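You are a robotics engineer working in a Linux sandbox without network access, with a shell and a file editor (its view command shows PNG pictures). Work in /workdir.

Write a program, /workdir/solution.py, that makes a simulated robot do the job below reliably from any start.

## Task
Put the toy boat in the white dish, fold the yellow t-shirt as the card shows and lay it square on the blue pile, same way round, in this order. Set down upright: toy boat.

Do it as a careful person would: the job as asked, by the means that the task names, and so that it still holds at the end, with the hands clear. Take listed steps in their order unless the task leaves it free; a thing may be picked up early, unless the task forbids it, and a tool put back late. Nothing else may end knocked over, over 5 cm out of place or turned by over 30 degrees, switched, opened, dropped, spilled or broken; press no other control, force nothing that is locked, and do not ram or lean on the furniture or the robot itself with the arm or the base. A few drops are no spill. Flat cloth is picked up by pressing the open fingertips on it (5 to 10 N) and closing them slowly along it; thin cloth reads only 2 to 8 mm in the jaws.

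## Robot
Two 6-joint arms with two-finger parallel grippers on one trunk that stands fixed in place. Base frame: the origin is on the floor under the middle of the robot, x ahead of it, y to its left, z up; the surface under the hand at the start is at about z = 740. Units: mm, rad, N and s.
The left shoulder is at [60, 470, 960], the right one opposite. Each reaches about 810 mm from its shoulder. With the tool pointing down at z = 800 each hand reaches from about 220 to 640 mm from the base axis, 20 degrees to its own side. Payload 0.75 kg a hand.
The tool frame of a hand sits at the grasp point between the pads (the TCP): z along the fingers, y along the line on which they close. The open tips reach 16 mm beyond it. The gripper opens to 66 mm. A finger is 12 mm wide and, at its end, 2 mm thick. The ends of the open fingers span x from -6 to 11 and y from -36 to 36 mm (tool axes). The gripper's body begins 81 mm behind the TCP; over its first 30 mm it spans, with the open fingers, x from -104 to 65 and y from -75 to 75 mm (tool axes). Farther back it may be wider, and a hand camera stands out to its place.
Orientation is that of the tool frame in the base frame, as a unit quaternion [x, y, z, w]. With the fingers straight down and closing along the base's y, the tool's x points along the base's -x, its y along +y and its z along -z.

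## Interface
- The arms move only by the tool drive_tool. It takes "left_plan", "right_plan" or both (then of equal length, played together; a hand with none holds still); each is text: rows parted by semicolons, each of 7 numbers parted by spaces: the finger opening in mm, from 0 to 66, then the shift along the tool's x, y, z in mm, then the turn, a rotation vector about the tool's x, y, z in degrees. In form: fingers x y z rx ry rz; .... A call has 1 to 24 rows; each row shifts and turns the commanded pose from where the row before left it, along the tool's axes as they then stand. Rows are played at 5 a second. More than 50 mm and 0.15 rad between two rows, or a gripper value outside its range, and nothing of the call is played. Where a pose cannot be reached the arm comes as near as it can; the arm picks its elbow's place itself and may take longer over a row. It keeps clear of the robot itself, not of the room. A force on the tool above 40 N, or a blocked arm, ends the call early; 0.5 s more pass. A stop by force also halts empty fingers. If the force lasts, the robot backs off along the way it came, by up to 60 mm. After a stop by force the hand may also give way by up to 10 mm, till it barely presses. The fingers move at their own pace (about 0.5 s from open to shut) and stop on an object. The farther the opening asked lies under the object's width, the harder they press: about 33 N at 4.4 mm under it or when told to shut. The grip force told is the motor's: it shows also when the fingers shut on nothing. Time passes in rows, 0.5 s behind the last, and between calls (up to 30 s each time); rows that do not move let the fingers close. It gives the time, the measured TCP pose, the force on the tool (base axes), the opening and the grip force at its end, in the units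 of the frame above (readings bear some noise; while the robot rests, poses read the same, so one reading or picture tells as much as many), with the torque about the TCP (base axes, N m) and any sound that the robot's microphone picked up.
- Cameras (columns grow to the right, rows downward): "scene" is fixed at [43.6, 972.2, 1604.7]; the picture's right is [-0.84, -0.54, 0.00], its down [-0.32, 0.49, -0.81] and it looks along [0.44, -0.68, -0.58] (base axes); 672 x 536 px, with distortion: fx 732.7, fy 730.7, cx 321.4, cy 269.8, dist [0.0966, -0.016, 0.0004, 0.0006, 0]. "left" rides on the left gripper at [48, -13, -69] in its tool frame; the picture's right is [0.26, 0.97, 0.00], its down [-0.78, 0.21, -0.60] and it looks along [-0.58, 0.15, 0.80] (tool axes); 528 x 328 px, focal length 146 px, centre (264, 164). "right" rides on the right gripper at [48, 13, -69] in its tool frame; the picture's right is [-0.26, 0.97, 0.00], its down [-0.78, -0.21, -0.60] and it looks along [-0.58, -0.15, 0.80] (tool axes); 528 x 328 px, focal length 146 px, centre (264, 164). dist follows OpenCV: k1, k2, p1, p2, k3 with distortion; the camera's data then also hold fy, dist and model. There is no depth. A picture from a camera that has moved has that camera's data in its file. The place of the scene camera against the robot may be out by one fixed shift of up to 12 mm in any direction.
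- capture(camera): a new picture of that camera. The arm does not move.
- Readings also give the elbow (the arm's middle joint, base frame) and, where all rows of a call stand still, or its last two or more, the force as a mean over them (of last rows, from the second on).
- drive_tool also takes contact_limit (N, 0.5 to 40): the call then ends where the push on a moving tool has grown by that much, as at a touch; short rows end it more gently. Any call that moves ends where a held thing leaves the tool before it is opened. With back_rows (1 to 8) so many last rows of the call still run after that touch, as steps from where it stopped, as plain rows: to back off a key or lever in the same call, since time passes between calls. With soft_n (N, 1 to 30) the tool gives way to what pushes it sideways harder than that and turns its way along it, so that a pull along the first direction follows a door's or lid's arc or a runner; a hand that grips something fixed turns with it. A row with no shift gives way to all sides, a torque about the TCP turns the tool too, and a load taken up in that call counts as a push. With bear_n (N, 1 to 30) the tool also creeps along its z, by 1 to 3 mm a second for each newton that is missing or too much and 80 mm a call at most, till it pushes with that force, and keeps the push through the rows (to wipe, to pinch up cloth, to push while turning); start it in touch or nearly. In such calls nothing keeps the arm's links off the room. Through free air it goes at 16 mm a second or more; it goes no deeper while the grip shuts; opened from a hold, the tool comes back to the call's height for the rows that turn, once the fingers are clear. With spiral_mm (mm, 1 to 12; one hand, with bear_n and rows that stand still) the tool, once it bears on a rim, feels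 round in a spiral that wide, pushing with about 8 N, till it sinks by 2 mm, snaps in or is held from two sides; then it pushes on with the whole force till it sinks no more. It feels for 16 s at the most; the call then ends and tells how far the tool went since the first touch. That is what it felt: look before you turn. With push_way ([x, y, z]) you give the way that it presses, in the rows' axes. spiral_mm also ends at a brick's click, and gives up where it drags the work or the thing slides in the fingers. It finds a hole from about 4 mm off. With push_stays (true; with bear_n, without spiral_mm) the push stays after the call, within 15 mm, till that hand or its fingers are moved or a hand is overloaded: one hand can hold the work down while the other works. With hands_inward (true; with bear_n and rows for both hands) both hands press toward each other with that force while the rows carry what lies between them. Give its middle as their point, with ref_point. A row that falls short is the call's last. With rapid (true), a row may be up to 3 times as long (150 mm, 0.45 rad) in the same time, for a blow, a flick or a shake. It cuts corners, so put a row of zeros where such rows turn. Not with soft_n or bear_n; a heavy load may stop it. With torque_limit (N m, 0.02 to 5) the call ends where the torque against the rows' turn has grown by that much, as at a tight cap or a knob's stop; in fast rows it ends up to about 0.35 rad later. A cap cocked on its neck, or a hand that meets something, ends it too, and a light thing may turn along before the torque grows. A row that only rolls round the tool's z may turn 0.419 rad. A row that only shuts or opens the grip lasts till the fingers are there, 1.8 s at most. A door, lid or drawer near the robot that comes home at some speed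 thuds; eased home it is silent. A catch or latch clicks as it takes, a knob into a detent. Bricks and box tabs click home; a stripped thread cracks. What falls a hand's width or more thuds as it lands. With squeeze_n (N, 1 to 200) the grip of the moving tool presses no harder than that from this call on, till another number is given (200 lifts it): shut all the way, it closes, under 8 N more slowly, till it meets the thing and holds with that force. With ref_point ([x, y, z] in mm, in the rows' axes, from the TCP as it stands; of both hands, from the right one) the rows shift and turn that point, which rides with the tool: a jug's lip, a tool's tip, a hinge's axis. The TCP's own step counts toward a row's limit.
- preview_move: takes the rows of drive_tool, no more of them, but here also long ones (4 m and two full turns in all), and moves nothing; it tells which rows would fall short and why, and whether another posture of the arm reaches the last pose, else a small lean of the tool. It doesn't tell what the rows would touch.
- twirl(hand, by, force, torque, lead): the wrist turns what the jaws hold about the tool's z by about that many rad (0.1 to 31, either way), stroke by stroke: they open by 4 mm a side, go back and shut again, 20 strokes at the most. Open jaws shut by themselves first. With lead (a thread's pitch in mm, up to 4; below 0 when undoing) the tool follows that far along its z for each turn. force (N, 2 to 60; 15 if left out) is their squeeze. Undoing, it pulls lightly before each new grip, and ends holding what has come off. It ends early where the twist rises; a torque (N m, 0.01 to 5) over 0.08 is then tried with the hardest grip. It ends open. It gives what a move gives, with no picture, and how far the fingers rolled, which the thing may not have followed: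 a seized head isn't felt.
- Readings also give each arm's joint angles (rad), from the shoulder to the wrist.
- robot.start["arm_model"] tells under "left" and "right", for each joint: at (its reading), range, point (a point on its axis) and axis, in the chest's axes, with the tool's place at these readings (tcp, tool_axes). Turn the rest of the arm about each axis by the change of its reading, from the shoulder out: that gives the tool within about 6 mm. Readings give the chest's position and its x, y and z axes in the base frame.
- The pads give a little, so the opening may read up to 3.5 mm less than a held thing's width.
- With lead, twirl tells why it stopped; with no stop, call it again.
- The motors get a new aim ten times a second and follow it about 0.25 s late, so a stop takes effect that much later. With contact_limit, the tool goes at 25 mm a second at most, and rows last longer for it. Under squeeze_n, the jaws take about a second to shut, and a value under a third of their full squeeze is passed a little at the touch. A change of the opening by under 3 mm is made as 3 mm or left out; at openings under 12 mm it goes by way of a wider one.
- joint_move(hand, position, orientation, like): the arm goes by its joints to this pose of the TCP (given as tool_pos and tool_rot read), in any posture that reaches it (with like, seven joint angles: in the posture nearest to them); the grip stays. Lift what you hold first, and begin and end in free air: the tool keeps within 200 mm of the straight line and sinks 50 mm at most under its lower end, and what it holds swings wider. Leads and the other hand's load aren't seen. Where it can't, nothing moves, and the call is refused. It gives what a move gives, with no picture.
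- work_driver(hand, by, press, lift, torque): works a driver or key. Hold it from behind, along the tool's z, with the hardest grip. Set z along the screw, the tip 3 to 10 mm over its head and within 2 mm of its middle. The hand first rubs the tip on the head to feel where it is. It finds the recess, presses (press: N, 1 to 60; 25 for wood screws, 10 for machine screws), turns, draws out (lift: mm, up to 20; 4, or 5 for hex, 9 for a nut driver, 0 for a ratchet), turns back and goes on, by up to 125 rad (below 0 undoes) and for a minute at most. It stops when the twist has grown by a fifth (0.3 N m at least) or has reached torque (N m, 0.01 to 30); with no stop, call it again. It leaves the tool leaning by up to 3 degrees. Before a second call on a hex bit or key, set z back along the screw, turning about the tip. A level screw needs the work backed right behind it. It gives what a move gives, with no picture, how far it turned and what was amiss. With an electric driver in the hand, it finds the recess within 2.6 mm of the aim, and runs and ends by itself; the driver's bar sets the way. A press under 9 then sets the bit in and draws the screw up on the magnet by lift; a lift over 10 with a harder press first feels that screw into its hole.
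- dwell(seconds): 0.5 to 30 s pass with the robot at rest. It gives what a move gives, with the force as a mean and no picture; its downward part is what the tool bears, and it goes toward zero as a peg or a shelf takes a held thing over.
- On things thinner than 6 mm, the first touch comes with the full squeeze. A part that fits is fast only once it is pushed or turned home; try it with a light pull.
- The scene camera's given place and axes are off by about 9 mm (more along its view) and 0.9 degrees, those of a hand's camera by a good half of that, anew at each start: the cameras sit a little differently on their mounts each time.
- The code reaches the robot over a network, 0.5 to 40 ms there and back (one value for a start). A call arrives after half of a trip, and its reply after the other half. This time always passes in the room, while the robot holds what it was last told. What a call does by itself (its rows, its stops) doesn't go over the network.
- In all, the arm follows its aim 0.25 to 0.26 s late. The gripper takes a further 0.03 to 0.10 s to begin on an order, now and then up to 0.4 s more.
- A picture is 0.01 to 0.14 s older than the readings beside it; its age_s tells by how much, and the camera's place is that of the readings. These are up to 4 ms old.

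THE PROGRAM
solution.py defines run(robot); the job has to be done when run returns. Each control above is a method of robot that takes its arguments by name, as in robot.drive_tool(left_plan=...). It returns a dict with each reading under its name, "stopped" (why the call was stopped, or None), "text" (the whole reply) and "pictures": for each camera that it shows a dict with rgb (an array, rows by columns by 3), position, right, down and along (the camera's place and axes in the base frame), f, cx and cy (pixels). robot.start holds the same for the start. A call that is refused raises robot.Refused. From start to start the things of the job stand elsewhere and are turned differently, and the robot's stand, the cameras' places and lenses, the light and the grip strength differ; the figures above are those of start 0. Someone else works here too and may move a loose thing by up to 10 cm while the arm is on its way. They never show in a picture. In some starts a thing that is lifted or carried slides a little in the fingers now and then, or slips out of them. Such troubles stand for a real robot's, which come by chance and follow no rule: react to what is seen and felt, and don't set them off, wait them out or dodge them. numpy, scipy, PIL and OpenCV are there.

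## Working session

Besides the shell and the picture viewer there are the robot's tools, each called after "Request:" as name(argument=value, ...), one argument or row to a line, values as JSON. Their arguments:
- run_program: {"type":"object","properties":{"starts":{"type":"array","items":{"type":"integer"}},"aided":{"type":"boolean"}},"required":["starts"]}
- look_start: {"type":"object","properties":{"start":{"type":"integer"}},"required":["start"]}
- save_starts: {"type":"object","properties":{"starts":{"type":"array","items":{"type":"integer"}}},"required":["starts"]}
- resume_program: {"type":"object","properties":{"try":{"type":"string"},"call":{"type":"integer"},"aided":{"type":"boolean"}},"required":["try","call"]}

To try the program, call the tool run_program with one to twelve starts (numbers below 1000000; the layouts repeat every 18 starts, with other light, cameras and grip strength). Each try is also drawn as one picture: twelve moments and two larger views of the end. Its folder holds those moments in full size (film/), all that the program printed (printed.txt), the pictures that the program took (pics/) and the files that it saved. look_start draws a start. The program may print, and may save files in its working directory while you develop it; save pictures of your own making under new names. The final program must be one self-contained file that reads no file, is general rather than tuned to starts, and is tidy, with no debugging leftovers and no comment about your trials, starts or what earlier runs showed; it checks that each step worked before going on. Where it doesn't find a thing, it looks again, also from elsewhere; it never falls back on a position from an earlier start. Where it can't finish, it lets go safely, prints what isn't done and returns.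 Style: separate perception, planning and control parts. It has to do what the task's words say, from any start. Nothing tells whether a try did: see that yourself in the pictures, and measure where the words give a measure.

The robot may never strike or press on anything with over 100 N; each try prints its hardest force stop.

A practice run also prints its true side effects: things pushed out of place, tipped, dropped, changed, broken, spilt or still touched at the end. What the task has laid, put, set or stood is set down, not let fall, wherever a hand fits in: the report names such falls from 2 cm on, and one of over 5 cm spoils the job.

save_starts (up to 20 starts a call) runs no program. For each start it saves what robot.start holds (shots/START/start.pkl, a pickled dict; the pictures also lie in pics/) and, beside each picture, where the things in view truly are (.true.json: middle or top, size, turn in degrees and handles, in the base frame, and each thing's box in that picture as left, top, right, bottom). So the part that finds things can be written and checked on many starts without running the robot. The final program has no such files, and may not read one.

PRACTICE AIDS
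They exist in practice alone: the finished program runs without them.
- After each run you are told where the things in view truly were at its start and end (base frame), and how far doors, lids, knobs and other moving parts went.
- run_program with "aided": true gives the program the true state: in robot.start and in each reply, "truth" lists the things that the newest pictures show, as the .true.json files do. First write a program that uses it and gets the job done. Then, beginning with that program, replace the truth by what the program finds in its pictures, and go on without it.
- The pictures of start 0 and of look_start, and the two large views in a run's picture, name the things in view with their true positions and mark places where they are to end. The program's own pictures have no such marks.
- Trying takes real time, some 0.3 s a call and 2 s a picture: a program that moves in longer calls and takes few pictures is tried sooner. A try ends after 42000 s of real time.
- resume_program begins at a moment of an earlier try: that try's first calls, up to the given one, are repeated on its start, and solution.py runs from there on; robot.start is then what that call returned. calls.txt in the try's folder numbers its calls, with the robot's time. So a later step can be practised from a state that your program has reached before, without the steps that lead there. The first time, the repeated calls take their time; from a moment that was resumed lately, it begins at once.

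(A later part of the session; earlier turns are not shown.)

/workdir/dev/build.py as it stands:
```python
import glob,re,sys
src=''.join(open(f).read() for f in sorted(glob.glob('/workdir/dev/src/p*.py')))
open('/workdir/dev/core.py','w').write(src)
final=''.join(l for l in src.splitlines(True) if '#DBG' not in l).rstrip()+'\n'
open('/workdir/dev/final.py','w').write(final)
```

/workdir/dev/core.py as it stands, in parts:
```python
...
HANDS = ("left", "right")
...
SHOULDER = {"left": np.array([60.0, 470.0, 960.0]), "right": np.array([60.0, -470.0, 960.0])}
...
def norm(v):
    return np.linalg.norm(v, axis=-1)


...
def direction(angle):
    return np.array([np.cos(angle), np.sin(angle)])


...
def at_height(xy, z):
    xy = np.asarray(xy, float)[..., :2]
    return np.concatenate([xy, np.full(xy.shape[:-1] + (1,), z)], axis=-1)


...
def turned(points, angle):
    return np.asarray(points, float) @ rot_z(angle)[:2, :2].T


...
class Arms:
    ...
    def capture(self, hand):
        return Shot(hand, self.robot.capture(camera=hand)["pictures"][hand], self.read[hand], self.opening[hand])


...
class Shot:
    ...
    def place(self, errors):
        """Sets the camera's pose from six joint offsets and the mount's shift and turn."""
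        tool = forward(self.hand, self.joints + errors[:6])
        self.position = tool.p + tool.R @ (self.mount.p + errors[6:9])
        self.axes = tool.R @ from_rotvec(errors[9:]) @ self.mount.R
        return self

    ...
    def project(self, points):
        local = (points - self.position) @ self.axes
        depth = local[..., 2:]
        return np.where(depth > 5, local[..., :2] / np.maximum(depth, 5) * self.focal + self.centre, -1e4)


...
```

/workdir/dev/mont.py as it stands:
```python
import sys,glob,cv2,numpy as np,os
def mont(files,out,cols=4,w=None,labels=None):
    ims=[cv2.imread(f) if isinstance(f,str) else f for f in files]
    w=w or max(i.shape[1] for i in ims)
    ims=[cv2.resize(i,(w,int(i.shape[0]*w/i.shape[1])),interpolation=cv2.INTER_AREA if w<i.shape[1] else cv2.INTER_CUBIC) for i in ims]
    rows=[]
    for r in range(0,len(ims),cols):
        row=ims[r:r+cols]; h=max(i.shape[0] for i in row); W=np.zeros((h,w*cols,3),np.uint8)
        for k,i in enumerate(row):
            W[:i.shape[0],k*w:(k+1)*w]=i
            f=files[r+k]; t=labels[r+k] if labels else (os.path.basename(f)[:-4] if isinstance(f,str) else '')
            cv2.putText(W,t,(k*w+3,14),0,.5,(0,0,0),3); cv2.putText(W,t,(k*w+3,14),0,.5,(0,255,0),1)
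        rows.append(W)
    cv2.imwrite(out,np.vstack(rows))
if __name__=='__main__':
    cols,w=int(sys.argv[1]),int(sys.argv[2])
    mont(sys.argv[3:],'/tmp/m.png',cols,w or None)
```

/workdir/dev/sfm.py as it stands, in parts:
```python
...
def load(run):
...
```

```bash
cd /workdir; for s in 0 1 2 3; do echo == $s; cat runs/005_start$s/out.txt | cut -c1-230; done; for s in 0 1 2 3 4 5 6 7 8 9 10 11; do echo $s $(stat -c %w runs/005_start$s/out.txt | cut -c12-19) $(stat -c %y runs/005_start$s/out.txt | cut -c12-19) $(grep cal runs/005_start$s/out.txt | cut -c1-30); done
```

```text
== 0
[2 t=2.2 r=5] anchored [  0.4  -0.  -14.7] [  0.6   3.4 -11.1]
[29 t=19.7 r=56] cal 3013 (array([-0.5,  0.1, -0.2,  0.3,  1.9, -1.1]), array([ 2.8, -2.3, -8.7])) (array([ 0.9, -0. ,  0.1, -1.7, -0.8, -3. ]), array([12.1,  1.1, -5.9]))
[30 t=25.6 r=65] go tip-goal [-1.9 -0.7  0.3] dq [ 0.7  0.7  0.3  0.6 -9.9 -1.3] push [0. 0. 0. 0. 0. 0.] F [1.3 0.9 4.1] o 65.9
[31 t=27.0 r=67] go tip-goal [-9.5 -1.  -4.4] dq [ -1.   -1.  -19.3   1.1  -4.8   0.6] push [0. 0. 0. 0. 0. 0.] F [-8.2 -0.1  2.4] o 65.9
[32 t=27.7 r=68]   settle tip-goal [-0.6 -0.1 -1.4] dq [ 0.7 -1.3 -4.4 -1.9  7.2  0.3] push [ -1.   -1.  -19.3   1.1  -4.8   0.6] F [-7.9 -0.2  1.2] o 65.9
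[33 t=28.5 r=70]   settle tip-goal [1.7 0.4 0.8] dq [ 1.1 -0.3  4.2 -4.  -0.1  2. ] push [ -0.3  -2.2 -23.7  -0.8   2.4   0.9] F [-8.1 -0.6  2.5] o 65.9
[34 t=29.2 r=71]   settle tip-goal [2.1 0.5 0.8] dq [-0.2 -0.5  4.5 -0.8  1.5 -1.4] push [  0.9  -2.5 -19.5  -4.8   2.3   3. ] F [-1.   0.3  1.7] o 65.9
[35 t=30.0 r=73]   settle tip-goal [ 2.1 -0.8  0.6] dq [ 1.  -1.8  6.2  4.3 -1.4  2.1] push [  0.7  -3.  -15.   -5.6   3.7   1.5] F [0.4 0.3 2.4] o 65.9
[36 t=32.2 r=77] go tip-goal [-1.8 -2.3 -7.4] dq [  3.8 -26.9   4.2  -8.6   2.7   6.2] push [ 0. -0. -0. -0.  0.  0.] F [ 6.5  0.1 -3.2] o 65.9
[37 t=33.0 r=79]   settle tip-goal [-0.6 -1.2  0.2] dq [  0.5   3.1  -5.4 -28.    2.3  25.8] push [  3.8 -26.9   4.2  -8.6   2.7   6.2] F [ 6.5 -0.4 -3.7] o 65.9
[38 t=33.8 r=81]   settle tip-goal [-2.8  0.4 -0.1] dq [ 0.8  3.6 -7.6 -1.3 -6.5  8.6] push [  4.2 -23.8  -1.2 -35.    5.   32. ] F [ 3.4  0.3 -2.9] o 65.9
[39 t=34.6 r=82]   settle tip-goal [-2.  -0.4 -0.1] dq [  0.1   4.   -3.8  20.7   0.8 -18. ] push [  5.1 -20.3  -8.8 -35.   -1.5  35. ] F [-2.1 -2.7 -2.7] o 65.9
[40 t=35.4 r=84]   settle tip-goal [1.1 0.8 1.3] dq [ -5.2   3.7   3.4  10.5   6.3 -19.3] push [  5.2 -16.3 -12.6 -14.3  -0.7  17. ] F [-2.4 -3.   0.4] o 65.9
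[41 t=36.3 r=86] go tip-goal [-5.7  1.3 -2. ] dq [-11.    1.  -10.5  -7.1   5.5  -0.6] push [ 0. -0. -0. -0. -0.  0.] F [-6.3 -0.7  2.9] o 65.9
[42 t=37.0 r=87]   settle tip-goal [-1.2 -0.8 -2. ] dq [ -0.8  -5.6  -1.6 -14.7   2.6  16.7] push [-11.    1.  -10.5  -7.1   5.5  -0.6] F [-5.1  1.5  4. ] o 65.9
[43 t=37.8 r=88]   settle tip-goal [-0.5  0.6 -1.3] dq [  1.1  -6.6  -1.7 -20.2  -8.3  19.4] push [-11.9  -4.6 -12.1 -21.8   8.1  16.1] F [ 0.3  1.3 -0.2] o 65.9
[44 t=38.5 r=90]   settle tip-goal [-0.7 -0.7 -1.6] dq [ 3.  -5.8 -1.  -8.4 -2.9 11.8] push [-10.8 -11.2 -13.9 -35.   -0.2  35. ] F [-0.9  0.4 -2.8] o 65.9
[45 t=39.3 r=91]   settle tip-goal [-1.6 -1.3 -1.9] dq [  2.1  -4.4  -1.1   6.    2.6 -10.3] push [ -7.8 -17.  -14.8 -35.   -3.2  35. ] F [-0.9 -0.5 -4.8] o 65.9
== 1
[2 t=1.9 r=3] anchored [  0.7  -2.8 -11.7] [  1.4   2.9 -10.7]
[29 t=19.6 r=54] cal 2701 (array([ 0.4, -0. , -0. , -1.6,  0.9, -0.4]), array([-6.6,  2.1,  6.3])) (array([-1. ,  0.1, -0.2,  3.4,  0.8,  2.1]), array([2.3, 0.3, 0.7]))
[30 t=24.8 r=63] go tip-goal [-2.7  1.1 -1.7] dq [-4.1 -2.8 -2.9 -1.4 -5.  -9.3] push [0. 0. 0. 0. 0. 0.] F [1.8 0.5 3.7] o 65.9
[33 t=27.6 r=69] hover tip-goal [-0.4  0.2 -1.8] dq [ 1.5 -6.1  3.  -5.4 -2.4  2.6] push [ -1.5 -10.4 -20.4   2.5   4.6   0.4] F [-5.6 -0.2 -1. ] o 65.9
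[34 t=28.4 r=70]   z 745 tip-goal [2.1 0.3 3.5] dq [ 1.1  6.2  5.2 -3.1 -6.8  0.5] push [ -1.5 -10.4 -20.4   2.5   4.6   0.4] F [-5.6  0.4  3. ] o 65.9
[35 t=29.2 r=72]   z 735 tip-goal [2.3 0.1 5.1] dq [  1.1  10.6   5.2  -1.6 -11.3  -7.4] push [ -1.5 -10.4 -20.4   2.5   4.6   0.4] F [-8.2 -0.6  7.9] o 65.9
[36 t=29.9 r=73]   z 728 tip-goal [ 2.6 -0.2 11.7] dq [  0.7  26.9   6.    1.7 -28.8 -12.3] push [ -1.5 -10.4 -20.4   2.5   4.6   0.4] F [-12.9  -1.2  23. ] o 65.9
[37 t=31.0 r=76] STOPPED stopped in row 1 (right hand): the force on the tool passed its limit at 40 N (the readings are from after the stop); the commanded pose is now the measured one
[37 t=31.0 r=76]   z 720 tip-goal [0. 0. 0.] dq [0. 0. 0. 0. 0. 0.] push [0. 0. 0. 0. 0. 0.] F [-4.3 -1.3  2.4] o 65.8
[40 t=35.0 r=84] hover tip-goal [0.1 0.7 0.9] dq [-3.   3.7  0.3  4.9  2.5 -0.9] push [  9.1 -11.4   6.2 -26.1   2.4  28.2] F [ 5.7  0.4 -6.2] o 65.9
[41 t=35.8 r=86]   z 745 tip-goal [-2.   2.3  2.6] dq [-3.2 11.  -7.2 17.3 -5.3 -3.8] push [  9.1 -11.4   6.2 -26.1   2.4  28.2] F [-2.8 -0.4  5. ] o 65.9
[42 t=36.9 r=89] STOPPED stopped in row 1 (right hand): the force on the tool passed its limit at 49 N (the readings are from after the stop); the commanded pose is now the measured one
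[42 t=36.9 r=89]   z 735 tip-goal [0. 0. 0.] dq [0. 0. 0. 0. 0. 0.] push [0. 0. 0. 0. 0. 0.] F [-2.1 -1.1 -1.3] o 65.9
[43 t=37.8 r=91] STOPPED stopped in row 1 (right hand): the force on the tool passed its limit at 50 N (the readings are from after the stop); the commanded pose is now the measured one
[43 t=37.8 r=91]   z 728 tip-goal [0. 0. 0.] dq [0. 0. 0. 0. 0. 0.] push [0. 0. 0. 0. 0. 0.] F [-0.7 -0.6 -2.1] o 65.9
[44 t=38.7 r=93] STOPPED stopped in row 1 (right hand): the force on the tool passed its limit at 50 N (the readings are from after the stop); the commanded pose is now the measured one
[44 t=38.7 r=93]   z 720 tip-goal [0. 0. 0.] dq [0. 0. 0. 0. 0. 0.] push [0. 0. 0. 0. 0. 0.] F [-1.3  0.3 -2. ] o 65.9
[49 t=43.4 r=103] hover tip-goal [-93.4   4.6   9.2] dq [   40.4   204.4  -322.3 -4917.2    69.2  5239.4] push [ 35.  35. -35. -35.  35.  35.] F [-7.  -1.3  3.5] o 65.9
[50 t=44.2 r=104]   z 745 tip-goal [-94.2   7.2  11.9] dq [   40.3   195.2  -333.3 -5153.3     8.   5484.8] push [ 35.  35. -35. -35.  35.  35.] F [-2.   0.2  3.8] o 65.9
[51 t=45.0 r=105]   z 735 tip-goal [-96.6   7.4  12.1] dq [   38.9   194.   -338.6 -5230.2     0.4  5560. ] push [ 35.  35. -35. -35.  35.  35.] F [-3.8 -1.7  4.5] o 65.9
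[52 t=45.7 r=107]   z 728 tip-goal [-96.    7.1  17.7] dq [   43.3   207.3  -345.2 -5258.7    -6.3  5598.6] push [ 35.  35. -35. -35.  35.  35.] F [-14.5  -0.7  22.3] o 65.6
[53 t=46.7 r=109] STOPPED stopped in row 1 (right hand): the force on the tool passed its limit at 53 N (the readings are from after the stop); the commanded pose is now the measured one
[53 t=46.7 r=109]   z 720 tip-goal [0. 0. 0.] dq [0. 0. 0. 0. 0. 0.] push [0. 0. 0. 0. 0. 0.] F [-5.1 -0.9  4.2] o 65.9
== 2
[2 t=1.9 r=4] anchored [  0.2  -3.7 -10.9] [-1.9 -3.2 -8.3]
[29 t=19.1 r=57] cal 2067 (array([-1. , -0.1, -0.1,  3.4, -0. , -0.5]), array([-1.4, -4.6,  3.3])) (array([-1.2, -0.1, -0. ,  2.5,  0.6, -1.8]), array([ 5.8,  2.7, -4.8]))
[30 t=24.8 r=66] go tip-goal [-4.9  0.8 -2.5] dq [ -5.7   4.2 -16.2   0.9   5.7 -10.3] push [0. 0. 0. 0. 0. 0.] F [2.4 1.  3.1] o 66.0
[31 t=26.0 r=69] shut tip-goal [-6.9  0.1 -4.2] dq [ -5.3   2.8 -21.3   1.7   5.9 -10.5] push [0. 0. 0. 0. 0. 0.] F [-2.   0.1  2.2] o 0.0
[32 t=26.9 r=71] open 40 tip-goal [-6.2  0.4 -3.9] dq [ -4.8   2.7 -19.9  -0.1   7.   -6.9] push [0. 0. 0. 0. 0. 0.] F [3.  1.9 2.3] o 39.9
[33 t=29.5 r=76] shut in 5 rows w shift tip-goal [-7.1 -0.9 -5.3] dq [ -3.7  -3.4 -17.1   4.1  -0.6  -0.1] push [0. 0. 0. 0. 0. 0.] F [-8.1 -3.3 -0.2] o 0.0
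[35 t=31.4 r=79] squeeze 30 tip-goal [-7.  -0.1 -5. ] dq [ -3.4  -3.  -16.3  -0.7  -0.9  -0.9] push [0. 0. 0. 0. 0. 0.] F [-6.7 -0.8  1. ] o 0.0
[37 t=35.2 r=86] squeeze 7 tip-goal [-5.7  0.2 -5.3] dq [ -2.6  -5.7 -13.6  -2.5   1.5  -1.1] push [0. 0. 0. 0. 0. 0.] F [-0.6  0.7  0.1] o 0.0
[40 t=39.8 r=95] STOPPED stopped in row 2 (right hand): the force on the tool changed by as much as was asked; the commanded pose now lies on the row's line, as far along as the tool got
[40 t=39.8 r=95] contact tip-goal [0. 0. 0.] dq [0. 0. 0. 0. 0. 0.] push [0. 0. 0. 0. 0. 0.] F [-1.7 -1.   4.3] o 40.3
time_s: 39.8
left_tool_pos: [449.6, 247.7, 1050.5]
left_tool_rot: [-0.212, 0.955, -0.073, 0.193]
left_wrist_force: [1.3, -0.4, 0.8]
left_wrist_torque: [-0.01, -0.06, -0.04]
left_opening: 66.0
left_grasp_force: 0.1
left_joint angles: [0.597, 0.054, 0.0, 1.593, -0.197, 1.124, 1.084]
left_elbow: [122.8
[41 t=40.9 r=97] after contact tip-goal [-4.5 -0.8 -5.9] dq [ -0.9 -14.   -5.1   1.6  -0.2  -2.3] push [0. 0. 0. 0. 0. 0.] F [-1.7 -0.8 -6.9] o 39.9
[43 t=43.2 r=102] STOPPED stopped in row 5 (right hand): the force on the tool passed its limit at 56 N (the readings are from after the stop); the commanded pose is now the measured one
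[43 t=43.2 r=102] force tip-goal [0. 0. 0.] dq [0. 0. 0. 0. 0. 0.] push [0. 0. 0. 0. 0. 0.] F [-1.4  0.3  3.4] o 39.9
time_s: 43.2
left_tool_pos: [449.3, 248.0, 1050.3]
left_tool_rot: [-0.212, 0.955, -0.072, 0.193]
left_wrist_force: [-1.2, 0.4, -1.2]
left_wrist_torque: [-0.1, -0.06, 0.02]
left_opening: 66.0
left_grasp_force: 0.1
left_joint angles: [0.597, 0.054, 0.0, 1.593, -0.197, 1.127, 1.084]
left_elbow: [122.8,
[44 t=44.4 r=104] after force tip-goal [-4.  -2.1 -6.2] dq [  5.9 -12.5  -9.4  -5.3   8.2   9.4] push [0. 0. 0. 0. 0. 0.] F [-2.1  0.2 -5.9] o 39.9
== 3
[2 t=2.2 r=5] anchored [  0.8   0.4 -15.1] [  0.9  -0.1 -15.9]
[29 t=19.0 r=57] cal 3268 (array([-0.6,  0. , -0.1,  2.6,  1.4,  1. ]), array([-1.8, -1.3,  2.1])) (array([-1.6, -0. ,  0.1,  3.4,  2.9,  0.8]), array([-5.4,  3.2,  1.3]))
[30 t=24.6 r=66] go tip-goal [-0.7  0.9 -3.6] dq [-2.7 -9.4 -1.3 -0.7  4.5 -3.7] push [0. 0. 0. 0. 0. 0.] F [0.7 1.2 3. ] o 66.0
0 01:37:06 01:38:38 [29 t=19.7 r=56] cal 3013 (arr
1 01:36:32 01:38:22 [29 t=19.6 r=54] cal 2701 (arr
2 01:37:05 01:38:49 [29 t=19.1 r=57] cal 2067 (arr
3 01:37:05 01:38:11 [29 t=19.0 r=57] cal 3268 (arr
4 01:36:33 01:37:25 [29 t=19.2 r=53] cal 3152 (arr
5 01:36:31 01:38:19 [29 t=18.7 r=52] cal 3062 (arr
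6 01:37:06 01:38:46 [29 t=18.6 r=55] cal 3357 (arr
7 01:36:33 01:37:36 [29 t=20.3 r=54] cal 2497 (arr
8 01:36:33 01:38:06 [29 t=20.3 r=56] cal 3694 (arr
9 01:37:07 01:38:53 [29 t=18.7 r=52] cal 3544 (arr
10 01:37:02 01:38:43 [29 t=19.1 r=55] cal 2589 (arr
11 01:36:32 01:37:33 [29 t=18.5 r=53] cal 2973 (arr
```

```bash
cd /workdir/dev; cat > src/p40_see.py <<'EOF'
# ======================================================================================
# Perception: views from above
# ======================================================================================

def clear_of_fingers(shots):
    """The part of a hand camera's picture that its open fingers leave free."""
    stack = np.array([cv2.blur(shot.rgb, (3, 3)) for shot in shots]).astype(int)
    level = stack.max(axis=3)
    black = (level < 90) & (level - stack.min(axis=3) < 12 + level // 8)
    fingers = (black.mean(axis=0) > 0.7).astype(np.uint8)
    fingers[:70] = 0
    fingers = cv2.dilate(cv2.morphologyEx(fingers, cv2.MORPH_OPEN, np.ones((3, 3))), np.ones((11, 11)))
    return np.cumsum(fingers, axis=0) == 0


class Grid:
    """Square cells over a part of the table; rows run along x, columns along y."""

    def __init__(self, low, high, cell):
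        self.low, self.cell = np.array(low, float), cell
        self.shape = tuple(np.ceil((np.array(high) - self.low) / cell).astype(int) + 1)
        self.xy = self.low + np.moveaxis(np.indices(self.shape), 0, -1) * cell

    @classmethod
    def around(cls, centre, radius, cell):
        return cls(np.asarray(centre)[:2] - radius, np.asarray(centre)[:2] + radius, cell)

    def sample(self, values, points, outside=0.0):
        index = (np.asarray(points, float)[..., :2] - self.low) / self.cell
        flat = ndimage.map_coordinates(np.asarray(values, np.float32), index.reshape(-1, 2).T, order=1, cval=outside)
        return flat.reshape(index.shape[:-1])

    def fill(self, polygon):
        mask = np.zeros(self.shape, np.uint8)
        corners = np.round((np.asarray(polygon)[:, 1::-1] - self.low[::-1]) / self.cell * 16).astype(np.int32)
        return cv2.fillPoly(mask, [corners], 1, shift=4) > 0

    def depth(self, mask):
        """Distance to the mask's outline: positive inside it, negative outside."""
        inner, outer = (cv2.distanceTransform(m.astype(np.uint8), cv2.DIST_L2, 0) for m in (mask, ~mask))
        return np.clip((inner - outer + np.where(mask, -0.5, 0.5)) * self.cell, -2000, 2000)

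    def disc(self, radius):
        size = 2 * int(round(radius / self.cell)) + 1
        return cv2.getStructuringElement(cv2.MORPH_ELLIPSE, (size, size))

    def opened(self, mask, radius):
        return cv2.morphologyEx(mask.astype(np.uint8), cv2.MORPH_OPEN, self.disc(radius)) > 0

    def closed(self, mask, radius):
        return cv2.morphologyEx(mask.astype(np.uint8), cv2.MORPH_CLOSE, self.disc(radius)) > 0

    def area(self, mask):
        return mask.sum() * self.cell ** 2


def largest(mask):
    labels, count = ndimage.label(mask)
    return labels == 1 + np.bincount(labels.ravel())[1:].argmax() if count else mask


def flatten(shot, grid, z):
    """A picture laid onto the level plane at z, and how well it shows each cell (0: not at all)."""
    points = at_height(grid.xy, z)
    pixels = shot.project(points).astype(np.float32)
    picture = cv2.remap(shot.colour, pixels, None, cv2.INTER_CUBIC)
    seen = cv2.remap(shot.free, pixels, None, cv2.INTER_LINEAR)
    sight = shot.position - points
    steepness = np.maximum(sight[..., 2], 0) / norm(sight)
    return picture, (seen * steepness ** 4 * (300 / norm(sight)) ** 2).astype(np.float32)


def mosaic(shots, grid, z, sharpness=4):
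    """The pictures merged on a level plane, each cell mostly from the one that shows it best."""
    total, weights = np.zeros(grid.shape + (3,)), np.zeros(grid.shape)
    for shot in shots:
        picture, quality = flatten(shot, grid, z)
        weight = quality.astype(float) ** sharpness
        total += picture * weight[..., None]
        weights += weight
    return (total / np.maximum(weights, 1e-300)[..., None]).astype(np.float32), weights ** (1 / sharpness)


def table_colour(rgb, free):
    """The commonest bright and nearly neutral colour in a picture."""
    pixels = rgb[free].astype(float)[::7] + 1
    top = pixels.max(axis=1)
    pale = pixels[(top > 60) & (top - pixels.min(axis=1) < 0.3 * top)]
    return np.median(pale, axis=0) if len(pale) > 300 else None


class Eyes:
    """Takes calibrated pictures whose colours are scaled so that the table is near (1, 1, 1)."""

    def __init__(self, arms, shots, errors):
        self.arms, self.errors = arms, errors
        self.free, self.tint = {}, {}
        for hand in HANDS:
            own = [shot for shot in shots if shot.hand == hand]
            clear = clear_of_fingers(own)
            inside = cv2.distanceTransform(np.pad(clear, 1).astype(np.uint8), cv2.DIST_L2, 3)[1:-1, 1:-1]
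            self.free[hand] = np.clip((inside - 2) / 14, 0, 1)
            colours = [table_colour(shot.rgb, clear) for shot in own]
            self.tint[hand] = np.median([c for c in colours if c is not None], axis=0)
        for shot in shots:
            self.develop(shot)

    def develop(self, shot):
        shot.colour = (shot.rgb / self.tint[shot.hand]).astype(np.float32)
        level = shot.colour.max(axis=2)
        black = (level < 0.42) & (level - shot.colour.min(axis=2) < 0.06 + 0.15 * level)
        black = cv2.dilate(cv2.morphologyEx(black.astype(np.uint8), cv2.MORPH_OPEN, np.ones((5, 5))), np.ones((5, 5)))
        shot.free = self.free[shot.hand] * np.where(black, 0.05, 1).astype(np.float32)
        return shot.place(self.errors[shot.hand])

    def shoot(self, hand):
        return self.develop(self.arms.capture(hand))


EOF
python3 build.py; cat > viz.py <<'EOF'
from core import *
def top(img,grid=None,scale=150):
    """top view with +x up, +y left"""
    im=np.clip(img*scale,0,255).astype(np.uint8) if img.dtype!=np.uint8 else img
    if im.ndim==2: im=np.dstack([im]*3)
    return np.ascontiguousarray(im[::-1,::-1,::-1])
def px(grid,p):
    i=(np.asarray(p,float)[...,:2]-grid.low)/grid.cell
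    return np.round(np.stack([grid.shape[1]-1-i[...,1],grid.shape[0]-1-i[...,0]],-1)).astype(np.int32)
def poly(im,grid,pts,c=(0,255,0),closed=True): cv2.polylines(im,[px(grid,pts)],closed,c,1,cv2.LINE_AA)
def dot(im,grid,p,c=(0,0,255),r=2,t=None):
    q=tuple(int(v) for v in px(grid,p)); cv2.circle(im,q,r,c,-1)
    if t: cv2.putText(im,t,(q[0]+3,q[1]-3),0,.4,c,1)
def box(t): return np.array(t['centre'][:2])+turned(np.array([[1,1],[1,-1],[-1,-1],[-1,1]])*np.array(t['size'][:2])/2,np.radians(t['yaw']))
def axes(im,grid,step=100):
    hi=grid.xy[-1,-1]
    for x in np.arange(np.ceil(grid.low[0]/step)*step,hi[0],step):
        for y in np.arange(np.ceil(grid.low[1]/step)*step,hi[1],step): dot(im,grid,(x,y),(255,255,255) if y else (0,0,0),1)
EOF
cat > tmos.py <<'EOF'
import pickle
from viz import *
from mont import mont
ims=[];lab=[]
for st in range(12):
    S,E,P,T=pickle.load(open(f'../runs/005_start{st}/survey.pkl','rb'))
    ey=Eyes(None,S,E); g=Grid((50,-750),(1000,650),3.)
    m,q=mosaic(S,g,740); im=top(m); axes(im,g)
    for k,t in T.items():
        if 'size' in t and 'centre' in t: poly(im,g,box(t))
    for p in P[(P[:,2]>770)&(P[:,2]<1020)]: dot(im,g,p,(255,0,255),0)
    for h in HANDS:
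        for r in (570,730): poly(im,g,SHOULDER[h][:2]+r*direction(np.linspace(-2,2,60)).T,(0,0,255),False)
    ims.append(im); lab.append(str(st)); print(st,ey.tint)
mont(ims,'/tmp/m.png',4,labels=lab)
EOF
python3 tmos.py | sed 's/array//g'
```

```text
0 {'left': ([166., 155., 139.]), 'right': ([136., 130., 116.])}
1 {'left': ([136., 131., 121.]), 'right': ([140., 136., 130.])}
2 {'left': ([219., 217., 204.]), 'right': ([161., 157., 145.])}
3 {'left': ([138., 144., 145.]), 'right': ([132., 131., 126.])}
4 {'left': ([132., 128., 117.]), 'right': ([133., 129., 119.])}
5 {'left': ([163., 151., 136.]), 'right': ([143., 136., 124.])}
6 {'left': ([159., 166., 164.]), 'right': ([149., 147., 139.])}
7 {'left': ([129., 126., 116.]), 'right': ([155., 147., 133.])}
8 {'left': ([148., 146., 137.]), 'right': ([148., 144., 135.])}
9 {'left': ([128., 128., 115.]), 'right': ([156., 152., 140.])}
10 {'left': ([150., 149., 141.]), 'right': ([139. , 138. , 131.5])}
11 {'left': ([159., 154., 144.]), 'right': ([129., 126., 120.])}
```

View /tmp/m.png

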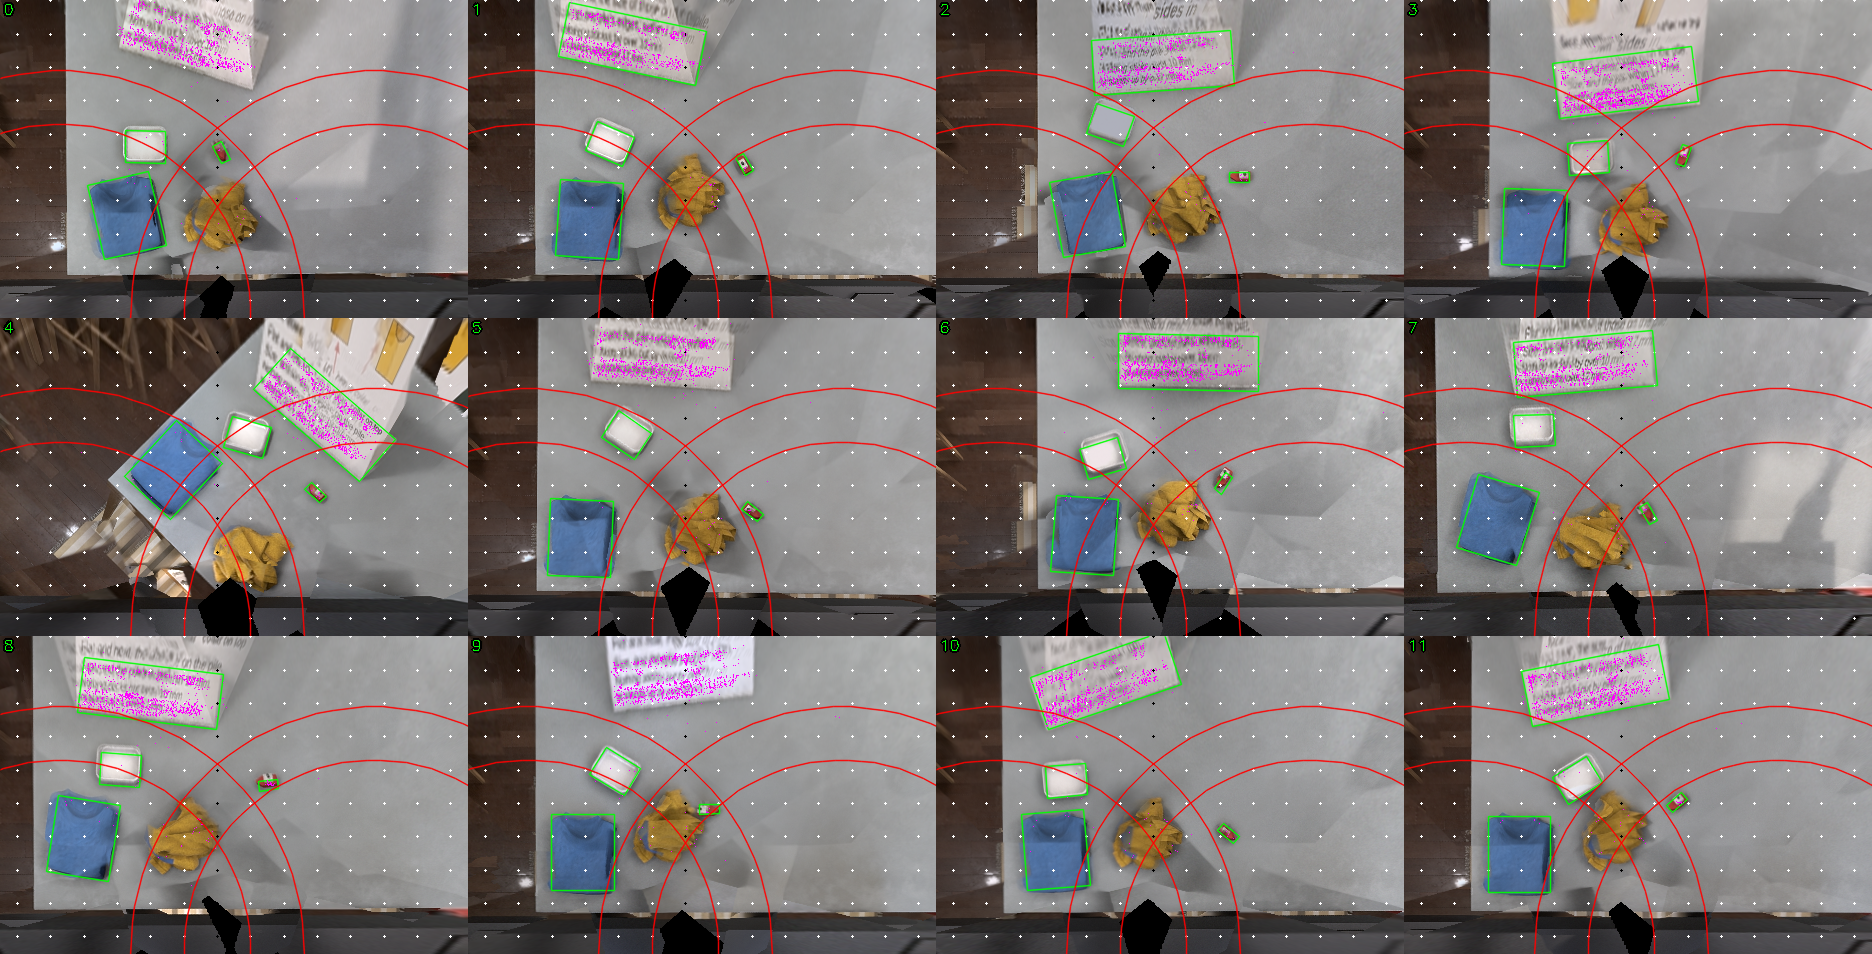

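```bash
cd /workdir; ls; ls dev dev/src; cat dev/build.py; cat dev/src/p00_head.py dev/src/p10_kin.py
```

```text
dev
pics
runs
shots
solution.py
start0
dev:
__pycache__
bot.py
build.py
core.py
final.py
fitm.py
fric.py
fric2.py
harness.py
kin.py
mont.py
sfm.py
src
tcal.py
tmos.py
viz.py

dev/src:
p00_head.py
p10_kin.py
p20_control.py
p30_calib.py
p40_see.py
p60_job.py
import glob,re,sys
src=''.join(open(f).read() for f in sorted(glob.glob('/workdir/dev/src/p*.py')))
open('/workdir/dev/core.py','w').write(src)
final=''.join(l for l in src.splitlines(True) if '#DBG' not in l).rstrip()+'\n'
open('/workdir/dev/final.py','w').write(final)
"""Put the toy boat in the dish, then fold the yellow t-shirt and lay it on the blue pile.

Parts: geometry and kinematics, control, perception, planning, and the job's steps.
Lengths are in mm, angles in rad, positions in the robot's base frame.
"""
import itertools
from collections import namedtuple

import cv2
import numpy as np
from scipy import ndimage
from scipy.optimize import least_squares
from scipy.spatial import cKDTree
from scipy.spatial.transform import Rotation

HANDS = ("left", "right")
TABLE_Z = 740.0
UP = np.array([0.0, 0.0, 1.0])


class Trouble(Exception):
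    """A step of the job could not be done."""


# ======================================================================================
# Geometry and kinematics
# ======================================================================================

SHOULDER = {"left": np.array([60.0, 470.0, 960.0]), "right": np.array([60.0, -470.0, 960.0])}
MIRROR = {"left": -1.0, "right": 1.0}
UPPER_ARM = np.array([60.0, 0.0, 300.0])
FOREARM = 300.0
WRIST_TO_TCP = 199.7
TCP_TO_TIP = 16.0
JOINT_LOW = np.array([-3.05, -1.81, 0.2, -3.05, -1.83, -3.05])
JOINT_HIGH = np.array([3.05, 1.22, 3.10, 3.05, 2.19, 3.05])

Pose = namedtuple("Pose", "p R")


def other(hand):
    return "left" if hand == "right" else "right"


def norm(v):
    return np.linalg.norm(v, axis=-1)


def unit(v):
    v = np.asarray(v, float)
    return v / np.maximum(norm(v), 1e-9)[..., None]


def wrap(angle):
    return (angle + np.pi) % (2 * np.pi) - np.pi


def heading(v):
    return np.arctan2(v[1], v[0])


def direction(angle):
    return np.array([np.cos(angle), np.sin(angle)])


def left_of(v):
    return np.array([-v[1], v[0]])


def at_height(xy, z):
    xy = np.asarray(xy, float)[..., :2]
    return np.concatenate([xy, np.full(xy.shape[:-1] + (1,), z)], axis=-1)


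def rot_y(angle):
    c, s = np.cos(angle), np.sin(angle)
    return np.array([[c, 0, s], [0, 1, 0], [-s, 0, c]])


def rot_z(angle):
    c, s = np.cos(angle), np.sin(angle)
    return np.array([[c, -s, 0], [s, c, 0], [0, 0, 1]])


def turned(points, angle):
    return np.asarray(points, float) @ rot_z(angle)[:2, :2].T


def from_rotvec(vector):
    return Rotation.from_rotvec(vector).as_matrix()


def to_rotvec(matrix):
    return Rotation.from_matrix(matrix).as_rotvec()


def blend(a, b, t):
    return Pose(a.p + (b.p - a.p) * t, a.R @ from_rotvec(to_rotvec(a.R.T @ b.R) * t))


def tool_axes(yaw, lean=0.0, toward=None):
    """Fingers down and closing across `yaw`, then leaned to point toward an azimuth."""
    toward = yaw if toward is None else toward
    axis = np.array([np.sin(toward), -np.cos(toward), 0.0])
    return from_rotvec(axis * lean) @ rot_z(yaw) @ np.diag([-1.0, 1.0, -1.0])


def tip_pose(tip, axes):
    """The tool pose that has the middle between the fingertips at `tip`."""
    return Pose(np.asarray(tip, float) - axes[:, 2] * TCP_TO_TIP, axes)


def tip_of(pose):
    return pose.p + pose.R[:, 2] * TCP_TO_TIP


def forward(hand, q):
    sign = MIRROR[hand]
    upper = rot_z(sign * q[0]) @ rot_y(q[1])
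    fore = upper @ rot_y(q[2])
    axes = fore @ rot_z(sign * q[3]) @ rot_y(q[4]) @ rot_z(sign * q[5])
    wrist = SHOULDER[hand] + upper @ UPPER_ARM + fore[:, 2] * FOREARM
    return Pose(wrist + axes[:, 2] * WRIST_TO_TCP, axes)


def inverse(hand, pose):
    """Joint angles with the elbow up and the wrist bent down; None when out of reach."""
    sign, upper = MIRROR[hand], norm(UPPER_ARM)
    crank = np.arctan2(UPPER_ARM[0], UPPER_ARM[2])
    wrist = pose.p - pose.R[:, 2] * WRIST_TO_TCP - SHOULDER[hand]
    span = norm(wrist)
    if not 60 < span < upper + FOREARM:
        return None
    swing = heading(wrist)
    rise = np.arccos((upper ** 2 + span ** 2 - FOREARM ** 2) / (2 * upper * span))
    shoulder = np.arctan2(norm(wrist[:2]), wrist[2]) - rise - crank
    elbow = np.arccos((span ** 2 - upper ** 2 - FOREARM ** 2) / (2 * upper * FOREARM)) + crank
    rest = (rot_z(swing) @ rot_y(shoulder + elbow)).T @ pose.R
    return np.array([sign * swing, shoulder, elbow, sign * np.arctan2(rest[1, 2], rest[0, 2]),
                     np.arccos(np.clip(rest[2, 2], -1, 1)), sign * np.arctan2(rest[2, 1], -rest[2, 0])])


def reachable(hand, pose):
    """Whether the arm takes this pose well inside its limits and away from singular postures."""
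    q = inverse(hand, pose)
    return bool(q is not None and np.all(q > JOINT_LOW + 0.1) and np.all(q < JOINT_HIGH - 0.1)
                and q[2] > 0.5 and q[4] > 0.25 and abs(q[3]) < 1.9)


def azimuth(hand, point):
    return heading(np.asarray(point)[:2] - SHOULDER[hand][:2])
```

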